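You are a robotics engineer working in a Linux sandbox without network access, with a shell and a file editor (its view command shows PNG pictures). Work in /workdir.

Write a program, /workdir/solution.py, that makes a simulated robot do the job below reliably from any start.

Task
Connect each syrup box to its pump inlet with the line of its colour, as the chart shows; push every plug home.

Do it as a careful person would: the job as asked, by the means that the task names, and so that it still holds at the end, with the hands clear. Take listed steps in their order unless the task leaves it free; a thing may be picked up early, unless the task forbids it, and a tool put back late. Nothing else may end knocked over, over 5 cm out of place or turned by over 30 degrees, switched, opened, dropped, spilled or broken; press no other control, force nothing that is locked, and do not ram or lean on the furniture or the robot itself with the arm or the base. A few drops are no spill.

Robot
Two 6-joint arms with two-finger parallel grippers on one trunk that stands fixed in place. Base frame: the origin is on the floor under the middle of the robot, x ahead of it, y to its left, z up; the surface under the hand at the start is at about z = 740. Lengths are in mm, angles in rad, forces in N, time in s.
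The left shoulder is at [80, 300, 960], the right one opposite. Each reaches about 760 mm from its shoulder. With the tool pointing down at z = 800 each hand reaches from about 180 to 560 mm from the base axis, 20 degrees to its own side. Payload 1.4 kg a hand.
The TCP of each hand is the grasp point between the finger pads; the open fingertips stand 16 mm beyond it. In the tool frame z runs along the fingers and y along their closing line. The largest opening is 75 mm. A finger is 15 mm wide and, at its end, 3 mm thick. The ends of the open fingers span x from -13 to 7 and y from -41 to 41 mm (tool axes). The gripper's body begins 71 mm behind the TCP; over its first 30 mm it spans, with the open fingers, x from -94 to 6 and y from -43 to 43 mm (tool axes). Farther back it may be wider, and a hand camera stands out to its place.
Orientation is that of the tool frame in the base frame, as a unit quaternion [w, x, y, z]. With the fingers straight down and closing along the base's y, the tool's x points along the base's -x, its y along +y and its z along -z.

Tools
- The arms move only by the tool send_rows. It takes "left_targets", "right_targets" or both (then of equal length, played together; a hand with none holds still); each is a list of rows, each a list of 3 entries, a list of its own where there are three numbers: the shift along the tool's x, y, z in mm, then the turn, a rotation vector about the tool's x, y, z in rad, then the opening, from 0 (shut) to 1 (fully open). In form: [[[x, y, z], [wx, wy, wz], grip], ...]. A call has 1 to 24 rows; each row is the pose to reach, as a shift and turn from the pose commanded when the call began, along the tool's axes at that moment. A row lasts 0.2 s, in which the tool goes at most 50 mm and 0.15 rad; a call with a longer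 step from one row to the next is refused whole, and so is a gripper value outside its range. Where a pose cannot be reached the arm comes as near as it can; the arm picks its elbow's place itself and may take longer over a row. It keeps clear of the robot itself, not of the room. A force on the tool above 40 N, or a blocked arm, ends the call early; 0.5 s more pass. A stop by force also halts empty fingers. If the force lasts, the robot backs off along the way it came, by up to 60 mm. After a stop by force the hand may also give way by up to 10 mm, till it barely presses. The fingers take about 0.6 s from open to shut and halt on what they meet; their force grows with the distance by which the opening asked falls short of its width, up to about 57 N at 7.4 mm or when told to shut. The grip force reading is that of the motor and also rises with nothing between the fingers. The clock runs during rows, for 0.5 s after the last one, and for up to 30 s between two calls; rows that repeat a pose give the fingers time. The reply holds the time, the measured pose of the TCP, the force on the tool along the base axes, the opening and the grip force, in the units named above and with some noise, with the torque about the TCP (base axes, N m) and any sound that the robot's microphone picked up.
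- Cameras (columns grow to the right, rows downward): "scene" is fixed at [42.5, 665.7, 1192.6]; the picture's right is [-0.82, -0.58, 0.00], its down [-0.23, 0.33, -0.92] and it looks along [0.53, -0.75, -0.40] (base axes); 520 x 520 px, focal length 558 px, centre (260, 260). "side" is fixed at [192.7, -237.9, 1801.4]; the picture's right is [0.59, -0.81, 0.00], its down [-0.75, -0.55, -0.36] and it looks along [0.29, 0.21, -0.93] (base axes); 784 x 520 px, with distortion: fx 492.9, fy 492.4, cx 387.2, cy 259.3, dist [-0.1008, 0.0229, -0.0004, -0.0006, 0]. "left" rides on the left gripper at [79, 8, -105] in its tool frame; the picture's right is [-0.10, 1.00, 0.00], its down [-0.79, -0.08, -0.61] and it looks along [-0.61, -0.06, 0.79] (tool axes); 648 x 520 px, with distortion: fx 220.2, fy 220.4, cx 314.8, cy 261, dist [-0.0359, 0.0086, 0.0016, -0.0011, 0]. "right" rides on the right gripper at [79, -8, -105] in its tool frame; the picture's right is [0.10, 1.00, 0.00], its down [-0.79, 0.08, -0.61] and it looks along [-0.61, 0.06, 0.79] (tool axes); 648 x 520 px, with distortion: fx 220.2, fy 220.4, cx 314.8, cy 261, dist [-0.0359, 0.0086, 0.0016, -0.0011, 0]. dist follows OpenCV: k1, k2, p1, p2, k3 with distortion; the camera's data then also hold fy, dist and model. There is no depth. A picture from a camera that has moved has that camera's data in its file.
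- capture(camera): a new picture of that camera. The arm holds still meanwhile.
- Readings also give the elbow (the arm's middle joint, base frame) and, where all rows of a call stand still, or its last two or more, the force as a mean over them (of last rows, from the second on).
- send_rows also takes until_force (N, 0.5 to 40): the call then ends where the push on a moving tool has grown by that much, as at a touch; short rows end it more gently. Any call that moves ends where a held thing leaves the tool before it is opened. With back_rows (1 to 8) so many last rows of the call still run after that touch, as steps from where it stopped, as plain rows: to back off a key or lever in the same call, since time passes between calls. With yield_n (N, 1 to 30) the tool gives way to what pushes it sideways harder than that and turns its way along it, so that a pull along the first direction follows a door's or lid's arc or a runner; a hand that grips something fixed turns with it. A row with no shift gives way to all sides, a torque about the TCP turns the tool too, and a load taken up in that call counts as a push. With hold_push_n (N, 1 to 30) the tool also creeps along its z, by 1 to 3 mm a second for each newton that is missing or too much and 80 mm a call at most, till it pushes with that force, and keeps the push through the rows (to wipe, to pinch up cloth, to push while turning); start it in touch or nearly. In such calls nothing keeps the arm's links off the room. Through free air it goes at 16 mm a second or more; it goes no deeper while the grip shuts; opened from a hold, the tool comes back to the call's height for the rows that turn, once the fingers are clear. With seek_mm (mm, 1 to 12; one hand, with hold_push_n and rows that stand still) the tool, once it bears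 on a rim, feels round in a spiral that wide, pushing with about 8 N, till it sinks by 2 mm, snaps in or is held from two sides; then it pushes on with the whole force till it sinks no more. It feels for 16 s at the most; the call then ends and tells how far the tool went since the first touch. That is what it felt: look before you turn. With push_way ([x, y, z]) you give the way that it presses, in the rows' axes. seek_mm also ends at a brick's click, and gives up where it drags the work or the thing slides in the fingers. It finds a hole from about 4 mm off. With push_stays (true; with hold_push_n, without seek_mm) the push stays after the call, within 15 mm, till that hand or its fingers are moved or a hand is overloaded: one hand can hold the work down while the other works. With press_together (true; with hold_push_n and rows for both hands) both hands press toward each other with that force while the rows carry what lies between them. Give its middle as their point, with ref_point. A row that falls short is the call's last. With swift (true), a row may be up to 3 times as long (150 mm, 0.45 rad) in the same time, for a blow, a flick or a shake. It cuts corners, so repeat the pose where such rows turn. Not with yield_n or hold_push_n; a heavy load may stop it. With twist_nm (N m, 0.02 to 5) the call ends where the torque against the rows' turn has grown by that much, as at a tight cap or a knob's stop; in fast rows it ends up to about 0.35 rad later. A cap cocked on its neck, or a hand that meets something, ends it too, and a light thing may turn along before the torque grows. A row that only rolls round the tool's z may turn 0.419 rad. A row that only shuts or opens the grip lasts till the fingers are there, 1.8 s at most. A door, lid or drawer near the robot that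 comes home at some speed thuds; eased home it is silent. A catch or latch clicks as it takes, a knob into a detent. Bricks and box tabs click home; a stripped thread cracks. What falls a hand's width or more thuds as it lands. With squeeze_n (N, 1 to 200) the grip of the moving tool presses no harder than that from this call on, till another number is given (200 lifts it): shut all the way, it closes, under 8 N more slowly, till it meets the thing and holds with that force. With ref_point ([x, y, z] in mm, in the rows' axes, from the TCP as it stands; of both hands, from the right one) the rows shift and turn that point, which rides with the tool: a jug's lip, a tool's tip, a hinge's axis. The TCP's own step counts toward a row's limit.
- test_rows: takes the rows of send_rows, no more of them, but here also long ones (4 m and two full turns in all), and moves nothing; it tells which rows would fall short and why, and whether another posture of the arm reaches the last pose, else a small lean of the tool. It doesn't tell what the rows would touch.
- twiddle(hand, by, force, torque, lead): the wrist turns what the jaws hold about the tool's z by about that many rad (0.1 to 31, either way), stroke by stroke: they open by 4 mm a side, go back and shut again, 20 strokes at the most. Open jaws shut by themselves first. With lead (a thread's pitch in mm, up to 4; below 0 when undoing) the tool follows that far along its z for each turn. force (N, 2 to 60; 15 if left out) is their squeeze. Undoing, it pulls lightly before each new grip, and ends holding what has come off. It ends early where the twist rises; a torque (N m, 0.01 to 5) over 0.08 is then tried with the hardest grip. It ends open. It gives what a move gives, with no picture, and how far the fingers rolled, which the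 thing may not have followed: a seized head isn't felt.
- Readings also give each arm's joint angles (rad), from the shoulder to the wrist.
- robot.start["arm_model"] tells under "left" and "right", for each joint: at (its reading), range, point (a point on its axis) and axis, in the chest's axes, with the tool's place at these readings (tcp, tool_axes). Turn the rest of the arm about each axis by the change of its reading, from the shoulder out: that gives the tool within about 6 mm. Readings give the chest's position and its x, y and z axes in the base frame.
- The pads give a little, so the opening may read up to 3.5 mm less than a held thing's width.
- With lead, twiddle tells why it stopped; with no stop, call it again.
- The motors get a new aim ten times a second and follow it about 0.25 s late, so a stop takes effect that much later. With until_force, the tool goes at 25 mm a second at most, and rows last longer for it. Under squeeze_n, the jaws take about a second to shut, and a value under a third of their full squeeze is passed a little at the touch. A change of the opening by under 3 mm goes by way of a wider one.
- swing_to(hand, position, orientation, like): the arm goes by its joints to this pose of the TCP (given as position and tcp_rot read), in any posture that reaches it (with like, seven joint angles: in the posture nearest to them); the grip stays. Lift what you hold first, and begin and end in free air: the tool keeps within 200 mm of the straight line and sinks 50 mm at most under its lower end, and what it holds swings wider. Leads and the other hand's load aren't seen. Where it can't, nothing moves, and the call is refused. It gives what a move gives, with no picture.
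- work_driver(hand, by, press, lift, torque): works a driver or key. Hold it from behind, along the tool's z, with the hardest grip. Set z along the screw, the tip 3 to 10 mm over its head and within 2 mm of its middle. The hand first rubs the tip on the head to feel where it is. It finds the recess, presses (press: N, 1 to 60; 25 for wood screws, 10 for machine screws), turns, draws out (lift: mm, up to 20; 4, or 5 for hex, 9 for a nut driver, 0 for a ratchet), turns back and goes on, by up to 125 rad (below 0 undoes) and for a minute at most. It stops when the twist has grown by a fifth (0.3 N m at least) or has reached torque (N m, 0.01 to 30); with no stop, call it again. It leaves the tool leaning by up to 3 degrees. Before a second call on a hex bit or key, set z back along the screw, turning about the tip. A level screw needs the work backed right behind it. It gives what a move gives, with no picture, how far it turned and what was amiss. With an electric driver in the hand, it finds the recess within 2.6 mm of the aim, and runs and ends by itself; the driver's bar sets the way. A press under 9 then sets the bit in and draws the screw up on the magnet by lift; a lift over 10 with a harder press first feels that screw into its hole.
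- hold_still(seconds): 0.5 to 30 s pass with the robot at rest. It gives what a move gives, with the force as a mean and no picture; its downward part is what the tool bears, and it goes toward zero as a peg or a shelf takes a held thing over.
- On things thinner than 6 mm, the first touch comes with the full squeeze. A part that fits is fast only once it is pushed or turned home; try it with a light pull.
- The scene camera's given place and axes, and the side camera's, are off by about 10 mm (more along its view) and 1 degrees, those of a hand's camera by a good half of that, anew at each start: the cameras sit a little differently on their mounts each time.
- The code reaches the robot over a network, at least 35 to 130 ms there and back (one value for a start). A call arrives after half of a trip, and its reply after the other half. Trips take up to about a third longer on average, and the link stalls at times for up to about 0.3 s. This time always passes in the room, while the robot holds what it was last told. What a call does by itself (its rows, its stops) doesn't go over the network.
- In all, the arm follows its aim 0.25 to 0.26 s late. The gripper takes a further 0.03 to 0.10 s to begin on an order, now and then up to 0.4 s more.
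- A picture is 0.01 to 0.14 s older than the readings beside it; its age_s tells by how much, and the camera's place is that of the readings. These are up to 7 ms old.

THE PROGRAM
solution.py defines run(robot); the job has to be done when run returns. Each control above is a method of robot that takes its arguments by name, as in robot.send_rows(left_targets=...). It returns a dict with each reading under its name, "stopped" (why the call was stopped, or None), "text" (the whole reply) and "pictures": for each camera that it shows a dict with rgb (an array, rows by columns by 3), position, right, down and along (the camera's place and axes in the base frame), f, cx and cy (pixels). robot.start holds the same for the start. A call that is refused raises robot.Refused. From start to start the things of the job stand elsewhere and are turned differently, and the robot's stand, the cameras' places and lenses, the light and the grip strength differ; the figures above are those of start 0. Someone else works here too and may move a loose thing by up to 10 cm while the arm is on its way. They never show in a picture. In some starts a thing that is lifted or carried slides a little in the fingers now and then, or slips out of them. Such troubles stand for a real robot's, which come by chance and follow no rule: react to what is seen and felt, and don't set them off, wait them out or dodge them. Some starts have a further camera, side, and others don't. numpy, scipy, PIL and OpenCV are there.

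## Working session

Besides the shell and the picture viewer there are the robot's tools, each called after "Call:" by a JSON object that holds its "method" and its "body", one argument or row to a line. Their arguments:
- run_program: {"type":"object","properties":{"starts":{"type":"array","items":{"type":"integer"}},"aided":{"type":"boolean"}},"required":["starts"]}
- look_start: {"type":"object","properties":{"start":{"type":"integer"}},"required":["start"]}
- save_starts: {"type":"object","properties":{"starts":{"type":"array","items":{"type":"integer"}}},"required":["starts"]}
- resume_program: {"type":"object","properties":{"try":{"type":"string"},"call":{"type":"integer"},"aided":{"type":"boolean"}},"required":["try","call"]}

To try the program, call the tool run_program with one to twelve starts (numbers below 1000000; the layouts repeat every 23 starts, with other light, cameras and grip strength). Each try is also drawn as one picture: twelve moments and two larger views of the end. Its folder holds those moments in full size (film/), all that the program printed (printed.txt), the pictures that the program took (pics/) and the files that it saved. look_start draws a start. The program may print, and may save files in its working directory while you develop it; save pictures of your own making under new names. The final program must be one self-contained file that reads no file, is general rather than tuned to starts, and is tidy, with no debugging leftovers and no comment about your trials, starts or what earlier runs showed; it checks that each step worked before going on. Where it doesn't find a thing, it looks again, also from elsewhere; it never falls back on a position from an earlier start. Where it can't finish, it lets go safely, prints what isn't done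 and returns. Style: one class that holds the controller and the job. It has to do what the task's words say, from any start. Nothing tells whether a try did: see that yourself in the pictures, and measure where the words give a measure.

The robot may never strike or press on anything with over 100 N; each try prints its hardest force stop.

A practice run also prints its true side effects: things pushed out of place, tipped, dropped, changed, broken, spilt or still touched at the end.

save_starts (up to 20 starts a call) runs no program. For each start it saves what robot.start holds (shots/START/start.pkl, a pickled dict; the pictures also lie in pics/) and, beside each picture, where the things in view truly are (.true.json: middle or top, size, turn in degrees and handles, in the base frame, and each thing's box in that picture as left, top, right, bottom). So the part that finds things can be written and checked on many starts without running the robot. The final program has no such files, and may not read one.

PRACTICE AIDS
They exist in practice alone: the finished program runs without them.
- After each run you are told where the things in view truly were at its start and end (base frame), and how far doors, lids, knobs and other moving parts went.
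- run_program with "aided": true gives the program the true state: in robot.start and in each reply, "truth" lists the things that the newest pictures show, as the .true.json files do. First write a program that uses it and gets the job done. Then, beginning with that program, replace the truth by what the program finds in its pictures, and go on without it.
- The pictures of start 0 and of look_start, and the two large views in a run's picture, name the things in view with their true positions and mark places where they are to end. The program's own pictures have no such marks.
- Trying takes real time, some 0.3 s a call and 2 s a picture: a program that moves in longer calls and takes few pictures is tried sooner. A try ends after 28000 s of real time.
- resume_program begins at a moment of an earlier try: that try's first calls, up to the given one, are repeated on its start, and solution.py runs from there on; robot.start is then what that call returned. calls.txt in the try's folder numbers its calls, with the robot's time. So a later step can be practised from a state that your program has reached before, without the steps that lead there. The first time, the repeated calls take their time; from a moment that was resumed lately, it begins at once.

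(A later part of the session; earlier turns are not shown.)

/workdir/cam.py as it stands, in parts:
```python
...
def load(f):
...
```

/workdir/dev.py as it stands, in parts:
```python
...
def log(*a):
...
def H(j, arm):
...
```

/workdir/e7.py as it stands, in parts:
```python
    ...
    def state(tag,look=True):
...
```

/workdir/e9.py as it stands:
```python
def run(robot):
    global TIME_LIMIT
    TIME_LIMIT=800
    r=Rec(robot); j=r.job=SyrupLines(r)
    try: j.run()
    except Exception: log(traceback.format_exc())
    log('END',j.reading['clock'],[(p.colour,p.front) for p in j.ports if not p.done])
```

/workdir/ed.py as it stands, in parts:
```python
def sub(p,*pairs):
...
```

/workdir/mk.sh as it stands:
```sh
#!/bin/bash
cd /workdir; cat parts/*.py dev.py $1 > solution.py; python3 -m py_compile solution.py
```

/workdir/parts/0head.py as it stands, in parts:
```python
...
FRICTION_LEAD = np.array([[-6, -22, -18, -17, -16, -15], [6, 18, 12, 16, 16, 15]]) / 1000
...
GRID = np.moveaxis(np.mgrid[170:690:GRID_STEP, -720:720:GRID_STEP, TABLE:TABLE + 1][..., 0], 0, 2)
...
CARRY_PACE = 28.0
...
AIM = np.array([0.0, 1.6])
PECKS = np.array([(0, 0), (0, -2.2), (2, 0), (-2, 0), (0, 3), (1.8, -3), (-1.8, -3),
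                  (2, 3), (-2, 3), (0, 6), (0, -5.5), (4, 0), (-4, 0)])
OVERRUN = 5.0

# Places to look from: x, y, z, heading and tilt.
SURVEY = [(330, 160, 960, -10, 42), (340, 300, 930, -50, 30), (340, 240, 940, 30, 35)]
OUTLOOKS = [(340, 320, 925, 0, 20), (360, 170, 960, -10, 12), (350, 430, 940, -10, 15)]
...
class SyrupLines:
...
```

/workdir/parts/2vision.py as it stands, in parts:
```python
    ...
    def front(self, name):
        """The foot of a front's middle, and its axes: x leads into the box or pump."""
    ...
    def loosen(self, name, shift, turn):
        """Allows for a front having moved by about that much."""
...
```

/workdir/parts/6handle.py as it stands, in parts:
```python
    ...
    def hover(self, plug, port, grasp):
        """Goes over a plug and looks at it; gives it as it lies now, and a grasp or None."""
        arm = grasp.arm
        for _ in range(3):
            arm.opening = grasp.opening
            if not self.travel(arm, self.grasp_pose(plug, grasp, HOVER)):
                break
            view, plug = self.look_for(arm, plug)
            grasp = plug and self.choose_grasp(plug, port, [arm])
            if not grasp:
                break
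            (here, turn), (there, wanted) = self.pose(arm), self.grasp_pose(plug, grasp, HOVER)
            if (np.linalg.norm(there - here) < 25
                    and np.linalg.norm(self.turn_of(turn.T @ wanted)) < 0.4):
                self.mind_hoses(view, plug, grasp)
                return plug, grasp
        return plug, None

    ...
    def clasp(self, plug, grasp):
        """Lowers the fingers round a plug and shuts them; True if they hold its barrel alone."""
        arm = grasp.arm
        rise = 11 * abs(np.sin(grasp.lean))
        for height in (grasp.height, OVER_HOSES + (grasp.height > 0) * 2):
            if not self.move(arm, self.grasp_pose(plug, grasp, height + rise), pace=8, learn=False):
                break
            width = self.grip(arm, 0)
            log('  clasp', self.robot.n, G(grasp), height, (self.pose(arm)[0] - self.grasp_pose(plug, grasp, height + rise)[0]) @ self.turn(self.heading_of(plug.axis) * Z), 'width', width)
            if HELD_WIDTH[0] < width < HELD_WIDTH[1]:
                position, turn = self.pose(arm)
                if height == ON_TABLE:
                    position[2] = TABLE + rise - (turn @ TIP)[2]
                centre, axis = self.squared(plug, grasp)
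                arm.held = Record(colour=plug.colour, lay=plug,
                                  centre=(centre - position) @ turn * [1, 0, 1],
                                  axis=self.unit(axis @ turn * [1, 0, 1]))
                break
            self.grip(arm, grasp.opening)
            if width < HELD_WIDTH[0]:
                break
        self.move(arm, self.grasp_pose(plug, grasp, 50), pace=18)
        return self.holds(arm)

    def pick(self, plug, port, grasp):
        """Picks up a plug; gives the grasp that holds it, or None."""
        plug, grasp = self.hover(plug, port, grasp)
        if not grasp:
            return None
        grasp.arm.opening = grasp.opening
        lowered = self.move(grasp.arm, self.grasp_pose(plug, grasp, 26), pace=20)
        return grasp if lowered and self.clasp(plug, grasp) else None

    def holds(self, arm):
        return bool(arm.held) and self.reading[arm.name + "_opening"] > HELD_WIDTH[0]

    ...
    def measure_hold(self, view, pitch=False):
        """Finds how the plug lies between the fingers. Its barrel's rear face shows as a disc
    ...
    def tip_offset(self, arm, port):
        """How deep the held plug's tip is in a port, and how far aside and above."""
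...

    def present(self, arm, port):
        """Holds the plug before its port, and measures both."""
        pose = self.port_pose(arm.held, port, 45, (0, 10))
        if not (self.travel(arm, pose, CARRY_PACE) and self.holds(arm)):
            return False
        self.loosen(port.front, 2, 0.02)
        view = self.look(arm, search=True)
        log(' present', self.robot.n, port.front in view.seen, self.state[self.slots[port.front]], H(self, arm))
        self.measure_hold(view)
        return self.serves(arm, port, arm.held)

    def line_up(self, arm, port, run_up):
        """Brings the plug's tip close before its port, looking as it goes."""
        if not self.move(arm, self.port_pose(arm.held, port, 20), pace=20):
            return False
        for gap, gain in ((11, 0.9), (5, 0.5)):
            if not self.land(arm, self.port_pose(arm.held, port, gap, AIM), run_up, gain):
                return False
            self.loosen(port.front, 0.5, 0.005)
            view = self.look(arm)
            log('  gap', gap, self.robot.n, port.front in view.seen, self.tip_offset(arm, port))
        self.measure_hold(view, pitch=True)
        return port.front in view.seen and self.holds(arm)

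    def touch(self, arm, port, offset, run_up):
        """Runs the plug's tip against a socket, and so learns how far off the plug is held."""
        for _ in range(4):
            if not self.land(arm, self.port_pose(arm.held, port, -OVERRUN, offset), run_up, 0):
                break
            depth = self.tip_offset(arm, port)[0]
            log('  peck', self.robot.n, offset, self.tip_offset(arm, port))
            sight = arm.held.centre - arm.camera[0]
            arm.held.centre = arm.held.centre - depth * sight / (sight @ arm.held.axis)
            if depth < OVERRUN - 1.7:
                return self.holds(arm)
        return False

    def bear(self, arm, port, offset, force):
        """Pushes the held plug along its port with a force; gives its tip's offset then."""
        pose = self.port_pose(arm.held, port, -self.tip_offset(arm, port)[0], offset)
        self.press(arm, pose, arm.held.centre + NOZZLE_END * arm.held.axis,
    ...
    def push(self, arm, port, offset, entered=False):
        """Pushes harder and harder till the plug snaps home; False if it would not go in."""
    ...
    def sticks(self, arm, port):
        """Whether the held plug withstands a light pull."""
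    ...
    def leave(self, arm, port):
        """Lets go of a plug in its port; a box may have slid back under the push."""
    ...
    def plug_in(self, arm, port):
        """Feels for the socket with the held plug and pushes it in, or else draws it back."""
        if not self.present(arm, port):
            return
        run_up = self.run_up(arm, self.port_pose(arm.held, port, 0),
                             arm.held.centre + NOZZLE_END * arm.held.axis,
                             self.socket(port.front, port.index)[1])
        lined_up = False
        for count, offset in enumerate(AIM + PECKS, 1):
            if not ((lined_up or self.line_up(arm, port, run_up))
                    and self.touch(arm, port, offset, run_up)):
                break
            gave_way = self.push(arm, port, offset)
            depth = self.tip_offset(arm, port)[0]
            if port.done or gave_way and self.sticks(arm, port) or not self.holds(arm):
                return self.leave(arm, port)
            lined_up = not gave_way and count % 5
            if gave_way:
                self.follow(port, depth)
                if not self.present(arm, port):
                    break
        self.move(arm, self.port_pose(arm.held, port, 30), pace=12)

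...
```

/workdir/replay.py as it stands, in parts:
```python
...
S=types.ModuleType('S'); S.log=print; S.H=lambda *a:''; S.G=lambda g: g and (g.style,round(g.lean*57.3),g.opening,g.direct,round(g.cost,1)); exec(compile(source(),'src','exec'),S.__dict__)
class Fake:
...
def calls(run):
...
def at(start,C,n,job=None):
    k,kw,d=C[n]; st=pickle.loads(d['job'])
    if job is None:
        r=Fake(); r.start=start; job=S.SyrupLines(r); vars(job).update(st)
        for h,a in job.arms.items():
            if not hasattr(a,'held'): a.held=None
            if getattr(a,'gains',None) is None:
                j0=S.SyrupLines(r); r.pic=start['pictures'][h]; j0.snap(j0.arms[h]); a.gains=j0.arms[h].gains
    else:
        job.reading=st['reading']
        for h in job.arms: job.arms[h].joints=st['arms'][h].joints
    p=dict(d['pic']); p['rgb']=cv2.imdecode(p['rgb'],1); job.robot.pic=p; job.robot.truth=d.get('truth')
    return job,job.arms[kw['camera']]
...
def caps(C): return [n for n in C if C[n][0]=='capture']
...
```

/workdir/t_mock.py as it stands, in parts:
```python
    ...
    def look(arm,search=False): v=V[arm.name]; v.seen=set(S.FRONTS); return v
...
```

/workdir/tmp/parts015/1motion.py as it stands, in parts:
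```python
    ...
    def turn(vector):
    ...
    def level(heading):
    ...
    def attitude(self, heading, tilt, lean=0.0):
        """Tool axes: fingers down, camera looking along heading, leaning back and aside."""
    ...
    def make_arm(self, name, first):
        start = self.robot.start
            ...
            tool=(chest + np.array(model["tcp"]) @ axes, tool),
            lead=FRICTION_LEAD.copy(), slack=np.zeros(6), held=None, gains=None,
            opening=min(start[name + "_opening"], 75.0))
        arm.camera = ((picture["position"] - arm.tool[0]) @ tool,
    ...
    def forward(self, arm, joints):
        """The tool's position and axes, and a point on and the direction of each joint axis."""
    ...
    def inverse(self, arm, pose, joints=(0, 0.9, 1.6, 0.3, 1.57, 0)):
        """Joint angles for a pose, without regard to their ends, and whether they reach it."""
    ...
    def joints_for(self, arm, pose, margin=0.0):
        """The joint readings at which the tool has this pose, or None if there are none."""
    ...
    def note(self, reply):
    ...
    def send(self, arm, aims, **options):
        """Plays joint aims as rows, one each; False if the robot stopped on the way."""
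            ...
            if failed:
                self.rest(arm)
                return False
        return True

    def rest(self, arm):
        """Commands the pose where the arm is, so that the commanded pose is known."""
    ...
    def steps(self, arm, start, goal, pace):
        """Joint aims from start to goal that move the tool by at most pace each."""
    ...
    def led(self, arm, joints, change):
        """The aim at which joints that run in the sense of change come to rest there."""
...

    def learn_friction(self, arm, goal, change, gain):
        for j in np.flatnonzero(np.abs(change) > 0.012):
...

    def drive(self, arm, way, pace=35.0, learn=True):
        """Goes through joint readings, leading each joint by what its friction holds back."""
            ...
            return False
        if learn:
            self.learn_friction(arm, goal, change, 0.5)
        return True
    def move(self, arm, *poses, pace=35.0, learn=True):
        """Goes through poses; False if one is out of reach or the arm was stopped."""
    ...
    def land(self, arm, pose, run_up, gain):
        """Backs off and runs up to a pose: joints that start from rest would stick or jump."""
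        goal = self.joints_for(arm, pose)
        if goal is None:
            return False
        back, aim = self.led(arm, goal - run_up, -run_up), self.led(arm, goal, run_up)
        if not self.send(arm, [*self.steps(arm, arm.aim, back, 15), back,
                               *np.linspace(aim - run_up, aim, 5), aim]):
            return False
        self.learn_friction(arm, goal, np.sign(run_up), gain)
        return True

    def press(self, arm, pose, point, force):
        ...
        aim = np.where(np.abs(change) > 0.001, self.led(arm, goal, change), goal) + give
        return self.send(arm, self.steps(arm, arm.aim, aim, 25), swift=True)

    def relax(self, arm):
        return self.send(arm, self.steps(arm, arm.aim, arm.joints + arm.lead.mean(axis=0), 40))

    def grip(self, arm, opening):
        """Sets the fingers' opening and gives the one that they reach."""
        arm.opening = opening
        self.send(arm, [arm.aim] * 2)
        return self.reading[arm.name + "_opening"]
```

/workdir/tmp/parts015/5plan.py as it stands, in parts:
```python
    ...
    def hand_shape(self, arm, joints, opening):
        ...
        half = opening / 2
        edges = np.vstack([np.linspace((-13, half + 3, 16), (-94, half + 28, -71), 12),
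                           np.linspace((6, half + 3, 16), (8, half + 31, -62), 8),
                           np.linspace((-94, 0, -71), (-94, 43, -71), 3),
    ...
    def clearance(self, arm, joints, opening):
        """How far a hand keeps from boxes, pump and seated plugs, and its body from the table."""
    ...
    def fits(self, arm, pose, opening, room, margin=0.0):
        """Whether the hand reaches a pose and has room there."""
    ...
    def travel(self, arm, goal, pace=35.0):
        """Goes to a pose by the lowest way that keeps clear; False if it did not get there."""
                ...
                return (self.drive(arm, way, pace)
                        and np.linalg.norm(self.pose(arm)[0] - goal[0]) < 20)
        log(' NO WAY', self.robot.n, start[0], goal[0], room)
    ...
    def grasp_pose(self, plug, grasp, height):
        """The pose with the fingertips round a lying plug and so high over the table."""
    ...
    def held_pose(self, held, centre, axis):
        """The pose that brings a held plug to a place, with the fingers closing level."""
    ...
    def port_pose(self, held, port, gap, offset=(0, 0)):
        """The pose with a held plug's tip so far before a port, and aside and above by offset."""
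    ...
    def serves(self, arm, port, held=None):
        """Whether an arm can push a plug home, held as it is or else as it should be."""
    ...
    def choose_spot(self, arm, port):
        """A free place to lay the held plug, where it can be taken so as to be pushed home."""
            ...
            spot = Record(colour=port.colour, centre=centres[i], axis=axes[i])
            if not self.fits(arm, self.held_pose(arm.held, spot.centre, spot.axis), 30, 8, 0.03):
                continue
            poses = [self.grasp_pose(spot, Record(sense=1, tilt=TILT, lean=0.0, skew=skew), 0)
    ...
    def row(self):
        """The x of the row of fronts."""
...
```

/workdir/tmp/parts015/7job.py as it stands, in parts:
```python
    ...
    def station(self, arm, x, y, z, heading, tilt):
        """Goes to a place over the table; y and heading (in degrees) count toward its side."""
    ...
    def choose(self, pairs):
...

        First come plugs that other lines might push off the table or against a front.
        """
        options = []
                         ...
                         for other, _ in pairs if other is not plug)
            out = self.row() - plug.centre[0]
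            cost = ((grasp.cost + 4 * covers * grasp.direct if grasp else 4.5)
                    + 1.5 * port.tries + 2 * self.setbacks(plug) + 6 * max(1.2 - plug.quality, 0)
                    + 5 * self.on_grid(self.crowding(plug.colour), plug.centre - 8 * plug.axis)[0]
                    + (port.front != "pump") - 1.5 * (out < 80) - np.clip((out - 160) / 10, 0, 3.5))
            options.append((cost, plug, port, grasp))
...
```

View /workdir/tmp/a.jpg

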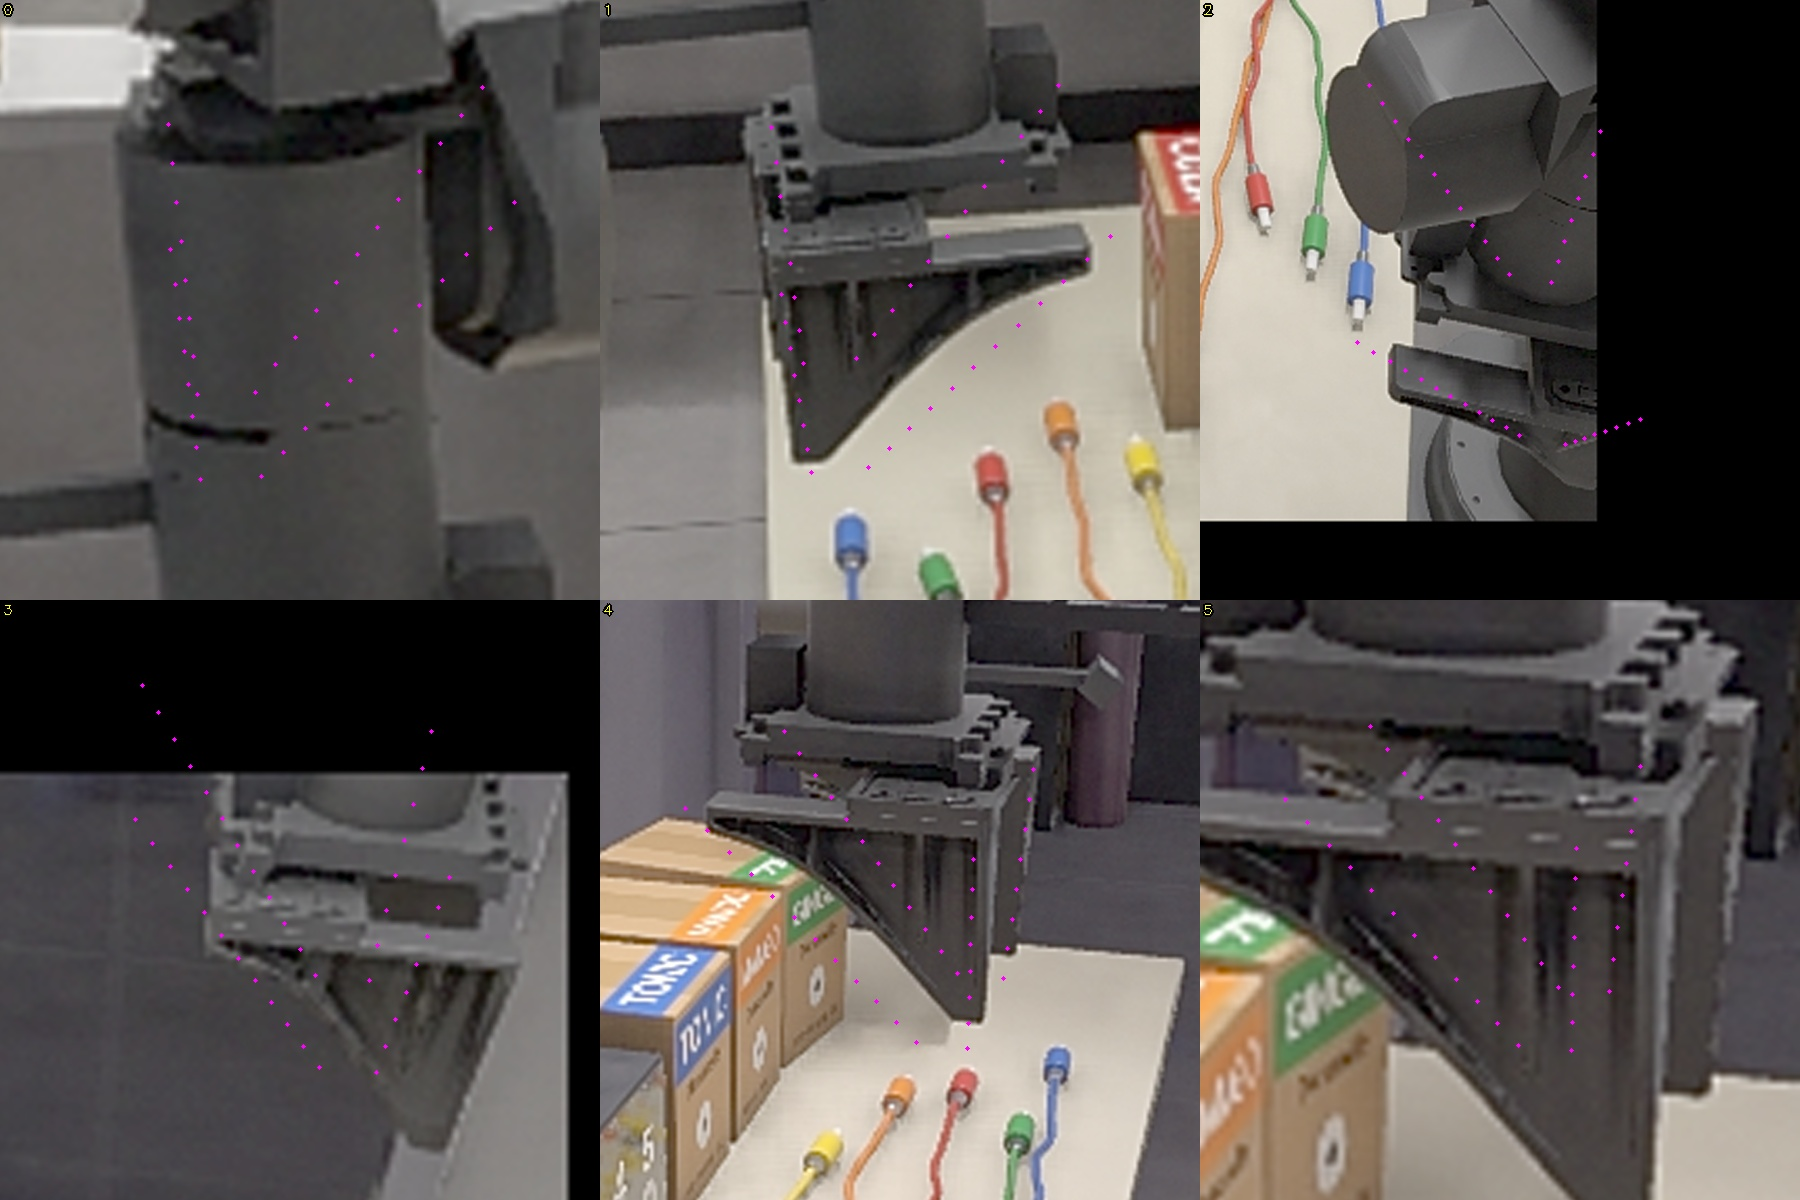

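```bash
cd /workdir && cat > /tmp/p.py <<'EOF'
from ed import sub
sub('0head.py','lead=FRICTION_LEAD.copy(), slack=np.zeros(6), held=None, gains=None,\n            opening=','lead=FRICTION_LEAD.copy(), slack=np.zeros(6), strain=np.zeros(6),\n            held=None, gains=None, opening=',
('PECKS = ','OVERRUN = 5'),'''PECKS = np.array([(0, 0), (0, -2.2), (0, 2.5), (2, 0), (-2, 0),
                  (0, 0), (1.8, -3), (-1.8, -3), (2, 3), (-2, 3)])
''',
'''
# Hue,''','''MOST_STRAIN = np.array([40, 40, 40, 80, 80, 80]) / 1000  # extra lead against a line's pull

# Hue,''',
'SURVEY = [','APART = (320, 320, 1010, 0, 0)\nSURVEY = [')
sub('1motion.py',
('    def learn_friction','    def drive'),'''    def learn_friction(self, arm, goal, change):
        for j in np.flatnonzero(np.abs(change) > 0.012):
            arm.lead[int(change[j] > 0), j] += np.clip(goal[j] - arm.joints[j], -0.015, 0.015) / 2
        arm.lead = np.clip(arm.lead, FRICTION_LEAD - 0.03, FRICTION_LEAD + 0.03)

''',
'''        if learn:
            self.learn_friction(arm, goal, change, 0.5)''','''        if learn and not arm.held:
            self.learn_friction(arm, goal, change)''',
'''        """Backs off and runs up to a pose: joints that start from rest would stick or jump."""''',
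'''        """Backs off and runs up to a pose: joints that start from rest would stick or jump.

        The share gain of what they miss it by is added to their lead for the next time.
        """''',
'''        back, aim = self.led(arm, goal - run_up, -run_up), self.led(arm, goal, run_up)
''','''        back = self.led(arm, goal + arm.strain - run_up, -run_up)
        aim = self.led(arm, goal + arm.strain, run_up)
''',
'''        self.learn_friction(arm, goal, np.sign(run_up), gain)
''','''        missed = np.clip(goal - arm.joints, -MOST_STRAIN / 2, MOST_STRAIN / 2)
        arm.strain = np.clip(arm.strain + gain * missed, -MOST_STRAIN, MOST_STRAIN)
''',
'''        return self.send(arm, self.steps(arm, arm.aim, aim, 25), swift=True)''','''        # One row only: over several, an arm that stays behind its aim counts as blocked.
        return self.send(arm, [aim + arm.strain], swift=True)''',
'''self.send(arm, self.steps(arm, arm.aim, arm.joints + arm.lead.mean(axis=0), 40))''','''self.send(arm, [arm.joints + arm.lead.mean(axis=0) + arm.strain], swift=True)''',
'''        self.send(arm, [arm.aim] * 2)
''','''        for _ in range(3):
            if self.send(arm, [arm.aim] * 2):
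                break
''')
sub('5plan.py',
'''np.linspace((-13, half + 3, 16), (-94, half + 28, -71), 12),
''','''np.linspace((-13, half + 3, 16), (-55, half + 18, -36), 8),
                           np.linspace((-55, half + 18, -36), (-94, half + 28, -57), 6),
                           np.linspace((-55, half + 4, -36), (-94, half + 8, -57), 6),
                           np.linspace((-20, half + 15, -22), (-44, half + 30, -62), 5),
''',
'''goal[0]) < 20)''','''goal[0]) < 45)''')
sub('6handle.py',
'''            if not self.move(arm, self.grasp_pose(plug, grasp, height + rise), pace=8, learn=False):
                break
''','''            self.move(arm, self.grasp_pose(plug, grasp, height + rise), pace=6, learn=False)
''',
('''        grasp.arm.opening = grasp.opening
        lowered''','    def holds'),'''        arm, close = grasp.arm, self.grasp_pose(plug, grasp, 26)
        arm.opening = grasp.opening
        if self.move(arm, close, pace=20) and np.linalg.norm(self.pose(arm)[0] - close[0]) < 12:
            self.clasp(plug, grasp)
        else: log('  not lowered', self.pose(arm)[0] - close[0])
        self.move(arm, self.grasp_pose(plug, grasp, 50), pace=18)
        return grasp if self.holds(arm) else None

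''',
'''        self.move(arm, self.grasp_pose(plug, grasp, 50), pace=18)
        return self.holds(arm)
''','',
'''"""Lowers the fingers round a plug and shuts them; True if they hold its barrel alone."""''','''"""Lowers the fingers round a plug; they stay shut only if they hold its barrel alone."""''',
('    def present','    def touch'),'''    def present(self, arm, port):
        """Holds the plug before its port, or beside it if that is hidden, and measures both."""
        arm.strain = np.zeros(6)
        for aside in (0, 70 * arm.side, -70 * arm.side):
            pose = self.port_pose(arm.held, port, 45, (aside, 10 + abs(aside) / 2))
            if not (self.travel(arm, pose, CARRY_PACE) and self.holds(arm)):
                return False
            self.loosen(port.front, 2, 0.02)
            view = self.look(arm, search=True)
            log(' present', self.robot.n, port.front in view.seen, self.state[self.slots[port.front]], H(self, arm))
            if port.front in view.seen:
                self.measure_hold(view)
                return self.serves(arm, port, arm.held) and (
                    abs(self.tip_offset(arm, port)[1]) < 35
                    or self.travel(arm, self.port_pose(arm.held, port, 45, (0, 10)), CARRY_PACE))
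        return False

    def line_up(self, arm, port, run_up):
        """Brings the plug's tip close before its port, looking as it goes.

        Gives False if the port is lost from sight or a caught line holds the hand back.
        """
        if not self.move(arm, self.port_pose(arm.held, port, 20), pace=20):
            return False
        for gap, gain, tolerance in ((11, 0.85, 4.0), (5, 0.55, 1.5)):
            for _ in range(3):
                if not self.land(arm, self.port_pose(arm.held, port, gap, AIM), run_up, gain):
                    return False
                astray = np.linalg.norm(self.tip_offset(arm, port)[1:] - AIM)
                if astray < tolerance:
                    break
                log('  astray', self.tip_offset(arm, port).round())
            if astray > 2 * tolerance:
                return False
            self.loosen(port.front, 0.5, 0.005)
            view = self.look(arm)
            log('  gap', gap, self.robot.n, port.front in view.seen, self.tip_offset(arm, port), arm.strain * 1000)
        self.measure_hold(view, pitch=True)
        return port.front in view.seen and self.holds(arm)

''',
('''        lined_up = False
''','''            if gave_way:
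'''),'''        lined_up, drift = False, np.zeros(2)
        for count, wanted in enumerate(AIM + PECKS, 1):
            offset = wanted - lined_up * drift
            if not ((lined_up or self.line_up(arm, port, run_up))
                    and self.touch(arm, port, offset, run_up)):
                break
            drift[0] = 0.7 * np.clip(self.tip_offset(arm, port)[1] - offset[0], -8, 8)
            gave_way = self.push(arm, port, offset)
            depth = self.tip_offset(arm, port)[0]
            if port.done or gave_way and self.sticks(arm, port) or not self.holds(arm):
                return self.leave(arm, port)
            lined_up = not gave_way and count % 5 > 0 and abs(drift[0]) < 3
''',
'''self.port_pose(arm.held, port, 30), pace=12)''','''self.port_pose(arm.held, port, 45), pace=12)''')
sub('7job.py',
'''            self.rest(arm)
            for place''','''            self.rest(arm)
            self.station(arm, *APART)
        for arm in self.arms.values():
            for place''',
'''        First come plugs that other lines might push off the table or against a front.
''','''        First come plugs that other lines might push off the table or against a front. Else the
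        work goes from the pump outward, as a connected line hangs before the inner boxes.
''',
'''            out = self.row() - plug.centre[0]
''','''            ends = sorted(self.front(name)[0][1] for name in (port.front, "pump"))
            inner = sum(ends[0] < self.front(other.front)[0][1] < ends[1] for _, other in pairs)
            out = self.row() - plug.centre[0]
''',
'''                    + (port.front != "pump") - 1.5 * (out < 80) - np.clip((out - 160) / 10, 0, 3.5))''',
'''                    + 1.5 * (port.front != "pump") + 2.5 * (inner > 0)
                    - 1.5 * (out < 80) - np.clip((out - 160) / 10, 0, 5))''')
EOF
python3 /tmp/p.py && sed -i 's/TIME_LIMIT=800/TIME_LIMIT=1100/' e9.py && ./mk.sh e9.py && cat t_mock.py | head -40; cat > /tmp/v.py <<'EOF'
from replay import *
import glob
# errors after the move to 26 mm in run 015
E=[]
for r in sorted(glob.glob('runs/015*'))[:12:2]:
    s,C=calls(r[5:])
    for l in open(r+'/log.txt'):
        if l.split()[:1]==['clasp']:
            n=int(l.split()[1])-2
            if C[n-1][0]!='capture': continue
            j,arm=at(s,C,n-1); P,R=j.forward(arm,arm.aim)[:2]; row=C[n][1][arm.name+'_targets'][-1]; q0=arm.joints
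            aim=j.inverse(arm,(P+R@row[0],R@j.turn(row[1])),arm.joints)[0]; j.note(C[n][2])
            goal=aim-np.where(aim-arm.lead.mean(0)>q0,arm.lead[1],arm.lead[0])
            E.append(np.linalg.norm(j.forward(arm,goal)[0]-j.forward(arm,arm.joints)[0]))
print(np.sort(E).round(1))
EOF
python3 /tmp/v.py
```

```text
[ 0.5  0.6  0.8  1.   1.1  1.2  1.3  1.3  1.5  1.5  1.5  1.6  1.6  1.6  1.7  1.9  1.9  2.   2.   2.   2.   2.1  2.2  2.4  2.4  2.5  2.5  2.5  2.6  2.6  2.6  2.6  2.6  2.7  2.7  2.7  2.7  2.8  2.8  2.8  2.9  2.9  2.9
  2.9  3.   3.1  3.3  3.4  3.5  3.9  3.9  4.   4.   4.4  4.4  4.6  4.8  4.9  5.   5.2  5.2  5.6  5.7  6.   6.5  6.8  6.9  6.9  7.   7.5  8.   8.9  9.1  9.1  9.3  9.7 10.4 10.8 16.9]Traceback (most recent call last):
  File "/tmp/p.py", line 2, in <module>
    sub('0head.py','lead=FRICTION_LEAD.copy(), slack=np.zeros(6), held=None, gains=None,\n            opening=','lead=FRICTION_LEAD.copy(), slack=np.zeros(6), strain=np.zeros(6),\n            held=None, gains=None, opening=',
    ~~~^^^^^^^^^^^^^^^^^^^^^^^^^^^^^^^^^^^^^^^^^^^^^^^^^^^^^^^^^^^^^^^^^^^^^^^^^^^^^^^^^^^^^^^^^^^^^^^^^^^^^^^^^^^^^^^^^^^^^^^^^^^^^^^^^^^^^^^^^^^^^^^^^^^^^^^^^^^^^^^^^^^^^^^^^^^^^^^^^^^^^^^^^^^^^^^^^^^^^^^^^^^^^^^^^^^^^^^^^^
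    ('PECKS = ','OVERRUN = 5'),'''PECKS = np.array([(0, 0), (0, -2.2), (0, 2.5), (2, 0), (-2, 0),
    ^^^^^^^^^^^^^^^^^^^^^^^^^^^^^^^^^^^^^^^^^^^^^^^^^^^^^^^^^^^^^^^^^^^^^^^^^^^^^^^^^^^^^^^^^^^^^
    ...<5 lines>...
    # Hue,''',
    ^^^^^^^^^^
    'SURVEY = [','APART = (320, 320, 1010, 0, 0)\nSURVEY = [')
    ^^^^^^^^^^^^^^^^^^^^^^^^^^^^^^^^^^^^^^^^^^^^^^^^^^^^^^^^^^
  File "/workdir/ed.py", line 7, in sub
    assert s.count(a)==1,(s.count(a),a); s=s.replace(a,b)
           ^^^^^^^^^^^^^
AssertionError: (0, 'lead=FRICTION_LEAD.copy(), slack=np.zeros(6), held=None, gains=None,\n            opening=')
```

```bash
cd /workdir && grep -n -A1 "gains=None" parts/*.py; python3 - <<'EOF'
s=open('/tmp/p.py').read()
a=s.index("'lead=FRICTION_LEAD.copy(), slack=np.zeros(6), held"); b=s.index("('PECKS = '")
piece=s[a:b]
s=s[:a]+s[b:]
s=s.replace("sub('1motion.py',\n","sub('1motion.py',"+piece).replace("close[0]) < 12","close[0]) < 16")
open('/tmp/p.py','w').write(s)
EOF
python3 /tmp/p.py && sed -i 's/TIME_LIMIT=800/TIME_LIMIT=1100/' e9.py && ./mk.sh e9.py && cat t_mock.py | head -50
```

```text
parts/1motion.py:41:            lead=FRICTION_LEAD.copy(), slack=np.zeros(6), held=None, gains=None,
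parts/1motion.py-42-            opening=min(start[name + "_opening"], 75.0))
from replay import *
import time
from scipy.spatial.transform import Rotation
def mock(run,a,b):
    start,C=calls(run); j,vr=view_at(start,C,b); j,arm=at(start,C,a,j); vl=j.look(arm,True); j,_=at(start,C,b,j)
    V={v.arm.name:v for v in (vl,vr)}
    for v in V.values(): j.map_table(v)
    j.ports=[S.Record(colour=c,front=f,index=i,done=False,tries=0,filled=False,missed=0,pushes=0) for c,k in dict(red=2, yellow=3, blue=0, orange=1, green=4).items() for f,i in((c,2),('pump',k))]
    j.ground={}; j.failed=[]; j.chart=np.eye(5)[[2,3,0,1,4]]
    def look(arm,search=False): v=V[arm.name]; v.seen=set(S.FRONTS); return v
    j.look=look; r=j.robot; r.k=0
    def send_rows(**kw):
        h=[k for k in kw if k.endswith('targets')][0][:-8]; arm=j.arms[h]; rows=kw[h+'_targets']; o,A=j.forward(arm,arm.aim)[:2]
        P=np.array([[0,0,0]]+[x[0] for x in rows]); assert np.linalg.norm(np.diff(P,axis=0),axis=1).max()<50
        P,R=o+A@rows[-1][0],A@j.turn(rows[-1][1]); q=j.inverse(arm,(P,R),arm.aim)[0]; r.n+=1
        q=arm.joints if kw.get('swift') else np.clip(arm.joints,q-arm.lead[1],q-arm.lead[0]); P,R=j.forward(arm,q)[:2]; x,y,z,w=Rotation.from_matrix(R).as_quat()
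        if kw.get('swift'): r.k+=1
        return {'clock':j.reading['clock']+.2*len(rows)+.6,'stopped':None,'text':'','heard':'snap' if kw.get('swift') and r.k%8==0 else None,h+'_position':P,h+'_tcp_rot':[w,x,y,z],h+'_joint angles':np.insert(q,2,0),h+'_opening':max(16.5,rows[-1][2]*75)}
    r.send_rows=send_rows; j.measure_hold=lambda *a,**k:None
    return j
if __name__=='__main__':
    for s in [15,3]:
        j=mock('011_start%d'%s,14,24); t=time.time()
        pairs=j.scan(S.OUTLOOKS[0]); c=j.choose(pairs); print('T',time.time()-t); 
        t0=j.touch; j.touch=lambda *a:t0(*a) or True
        S.log=lambda *a: a[0].strip() in('peck','F') or print(*a)
        j.handle(*c); print('T',time.time()-t); j.scan(S.OUTLOOKS[0])
        p,port=pairs[7]; j.handle(p,port,None); print('T',time.time()-t); j.scan(S.OUTLOOKS[1]); j.fish(pairs[0][1],pairs[1:]);j.scan(S.OUTLOOKS[2])
        p,port=pairs[2]; g=j.choose_grasp(p,port,j.arms.values()); g=j.pick(p,port,g); t=time.time(); j.set_down(g.arm,port); print('T',time.time()-t)
        S.SEEN=-1; j.push_home(port); S.SEEN=.36
        for pl in S.FARTHER_OUT+[(495,40,1090,0,60),(445,140,1090,0,60)]: print([j.station(a,*pl) for a in j.arms.values()],end='')
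        j.finish()
```

```bash
cd /workdir; grep -c strain parts/*.py; sed -i "s/            if not hasattr(a,'held'): a.held=None/            if not hasattr(a,'held'): a.held=None\n            if not hasattr(a,'strain'): a.strain=np.zeros(6)/" replay.py; sed -i "s/axis=1).max()<50/axis=1).max()<(150 if kw.get('swift') else 50)/" t_mock.py; python3 t_mock.py 2>&1 | grep -v "^   ?" | cut -c1-180 | head -30
cat > /tmp/v.py <<'EOF'
from replay import *
s,C=calls('015_start16'); j,arm=at(s,C,max(m for m in caps(C) if m<454)); j.note(C[454][2]); j.ground={c:np.zeros(S.GRID.shape[:2],'f4') for c in S.COLOURS}
port=[p for p in j.ports if p.front=='orange'][0]
print(arm.held, j.choose_spot(arm,port))
for hd in (-90,-45,0):
  pose=j.held_pose(arm.held,np.array([430,-150,749.]),j.level(hd*S.DEG)); q=j.joints_for(arm,pose,.03); print(q, q is not None and j.clearance(arm,q,30))
# size of press steps
for run in ('015_start1','015_start10'):
  s,C=calls(run); print(sorted([(round(np.linalg.norm(kw[k][-1][1]),2),round(np.linalg.norm(kw[k][-1][0]))) for _,kw,d in C.values() for k in kw if k.endswith('targets') and kw.get('swift')])[-5:])
EOF
python3 /tmp/v.py
```

```text
parts/0head.py:0
parts/1motion.py:6
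parts/2vision.py:0
parts/3plugs.py:0
parts/4chart.py:0
parts/5plan.py:0
parts/6handle.py:2
parts/7job.py:0
T 2.202437400817871
HANDLE 2 35.199999999999996 green pump (('left', 1, 40), 0, 33, True, 0.0)
 look_for 3 [(array([0., 0., 0.]), 93, np.float64(1.37), np.float64(0.75))]
  hoses 12.0
  clasp 6 (('left', 1, 40), 0, 26.0, True, 0.0) 5.5 [-0.  0. -0.] width 16.5
 present 8 True [503.72 104.76  -0.02] 
  gap 11 10 True [-11.    0.    1.6] [ 0.  0. -0.  0.  0.  0.]
  gap 5 11 True [-5.   0.   1.6] [ 0.  0. -0.  0.  0.  0.]
 DONE 29
T 2.5009524822235107
  missed green pump [np.float64(0.0), np.float64(0.0)]
TUG 32 orange [ 486.8  -210.99  748.96] [468. 376. 740.] [-117.39   69.96   -0.  ] left
  width 16.5
T 5.2957444190979
  missed green pump [np.float64(0.0), np.float64(0.0)]
TUG 41 red [ 364. -172.  740.] [ 366. -122.  740.] [10.45 69.94  0.  ] left
  width 16.5
 look_for 52 [(array([0., 0., 0.]), -97, np.float64(1.35), np.float64(0.7))]
  clasp 55 (('right', 1, 40), 20, 35, True, np.float64(1.1)) -3.0 [-0.13  0.04  0.07] width 16.5
 set_down 56 (array([ 391.65, -360.  ,  749.  ]), -90) 16.5
T 0.27843666076660156
HANDLE 60 153.3999999999998 yellow pump push_home
  at 0.125 [-19.48   2.26  -1.49]
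Traceback (most recent call last):
  File "/workdir/t_mock.py", line 30, in <module>
    S.SEEN=-1; j.push_home(port); S.SEEN=.36
               ~~~~~~~~~~~^^^^^^
  File "src", line 1363, in push_home
  File "src", line 1297, in push
  File "src", line 314, in relax
namespace(colour='orange', lay=namespace(colour='orange', centre=array([ 388.82, -103.69,  748.64]), axis=array([ 0.  , -1.  , -0.01]), fit=np.float64(0.6458333333333334), quality=np.float64(1.2727607885996501), distance=np.float64(191.09212599628881)), centre=array([-16.04,   0.51,  20.17]), axis=array([-0.73,  0.  ,  0.69])) None
None False
[0.62 0.7  1.93 0.42 2.32 1.37] 6.9299352164996435
[ 0.48  0.52  2.44 -0.47  1.91  0.37] 6.930379696526529
[(np.float64(0.59), 180), (np.float64(0.64), 187), (np.float64(0.65), 188), (np.float64(0.65), 188), (np.float64(0.69), 208)]
[(np.float64(0.77), 221), (np.float64(0.77), 221), (np.float64(0.78), 219), (np.float64(0.78), 221), (np.float64(0.78), 222)]
```

```bash
cd /workdir && cat > /tmp/p.py <<'EOF'
from ed import sub
sub('1motion.py',
('        # One row only','    def grip'),'''        return self.creep(arm, aim + arm.strain)

    def relax(self, arm):
        return self.creep(arm, arm.joints + arm.lead.mean(axis=0) + arm.strain)

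    def creep(self, arm, aim):
        """Goes by one row a call: over several, an arm that stays behind counts as blocked."""
        steps = self.steps(arm, arm.aim, aim, 45)[::-2][::-1]
        return all(self.send(arm, [step], swift=True) for step in steps)

''')
sub('5plan.py','''            if not self.fits(arm, self.held_pose(arm.held, spot.centre, spot.axis), 30, 8, 0.03):
''','''            over = self.held_pose(arm.held, spot.centre + 12 * Z, spot.axis)
            if not self.fits(arm, over, 30, 10, 0.03):
''')
EOF
python3 /tmp/p.py; ./mk.sh e9.py; python3 t_mock.py 2>&1 | grep -v "^   ?" | cut -c1-180 | tail -8
cat > /tmp/v.py <<'EOF'
from replay import *
import pickle
for k in range(20):
    r=Fake(); r.start=pickle.load(open('shots/%d/start.pkl'%k,'rb')); j=S.SyrupLines(r)
    print(k,r.start['left_position'],r.start['right_position'],[j.joints_for(a,(np.array([320,a.side*320,1010.]),j.attitude(0,0))) is not None for a in j.arms.values()])
EOF
python3 /tmp/v.py
```

```text
  width 16.5
 look_for 54 [(array([0., 0., 0.]), 91, np.float64(1.41), np.float64(0.81))]
  clasp 57 (('left', 1, 40), -10, 35, True, np.float64(0.8)) -3.0 [-0.04  0.01 -0.02] width 16.5
 set_down 58 (array([442.63, 280.  , 749.  ]), 90) 16.5
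T 0.34083008766174316
HANDLE 62 163.7999999999998 yellow yellow push_home
  at 0.0 [-2.    0.02  0.  ]
[np.True_, np.True_][np.True_, np.True_][np.True_, np.True_][np.True_, np.True_][np.True_, np.True_]Not done: red line not home in its box; red line not home in the pump; yellow li
0 [306.3, 302.3, 1013.7] [301.2, -253.8, 1017.2] [True, True]
1 [303.7, 252.1, 1018.8] [397.7, -300.2, 883.4] [True, True]
2 [276.8, 442.6, 1013.7] [249.1, -483.9, 1018.1] [True, True]
3 [268.1, 55.1, 1017.9] [220.6, -494.5, 1015.1] [True, True]
4 [279.9, 441.9, 1015.3] [299.9, -143.6, 1017.8] [True, True]
5 [258.0, 91.1, 1018.4] [285.1, -175.7, 1017.5] [True, True]
6 [301.7, 136.2, 1019.2] [302.9, -139.8, 1018.0] [True, True]
7 [290.2, 268.6, 1017.2] [397.0, -300.3, 882.9] [True, True]
8 [268.1, 55.1, 1019.2] [316.7, -280.1, 1016.8] [True, True]
9 [254.8, 99.1, 1017.7] [302.5, -137.9, 1017.5] [True, True]
10 [306.2, 300.2, 1014.0] [280.1, -184.9, 1017.8] [True, True]
11 [257.4, 93.9, 1018.3] [280.1, -179.4, 1018.4] [True, True]
12 [268.6, 52.0, 1018.4] [319.8, -230.3, 1017.4] [True, True]
13 [255.9, 99.4, 1019.1] [296.2, -164.7, 1023.1] [True, True]
14 [261.4, 70.8, 1019.7] [276.4, -186.5, 1016.8] [True, True]
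15 [296.1, 150.8, 1017.8] [284.0, -431.5, 1014.3] [True, True]
16 [302.7, 142.9, 1017.7] [262.5, -64.6, 1018.0] [True, True]
17 [302.0, 141.5, 1018.2] [258.9, -86.9, 1017.3] [True, True]
18 [258.9, 90.2, 1019.2] [275.6, -186.5, 1017.6] [True, True]
19 [252.5, 102.2, 1017.3] [248.9, -482.4, 1014.5] [True, True]
```

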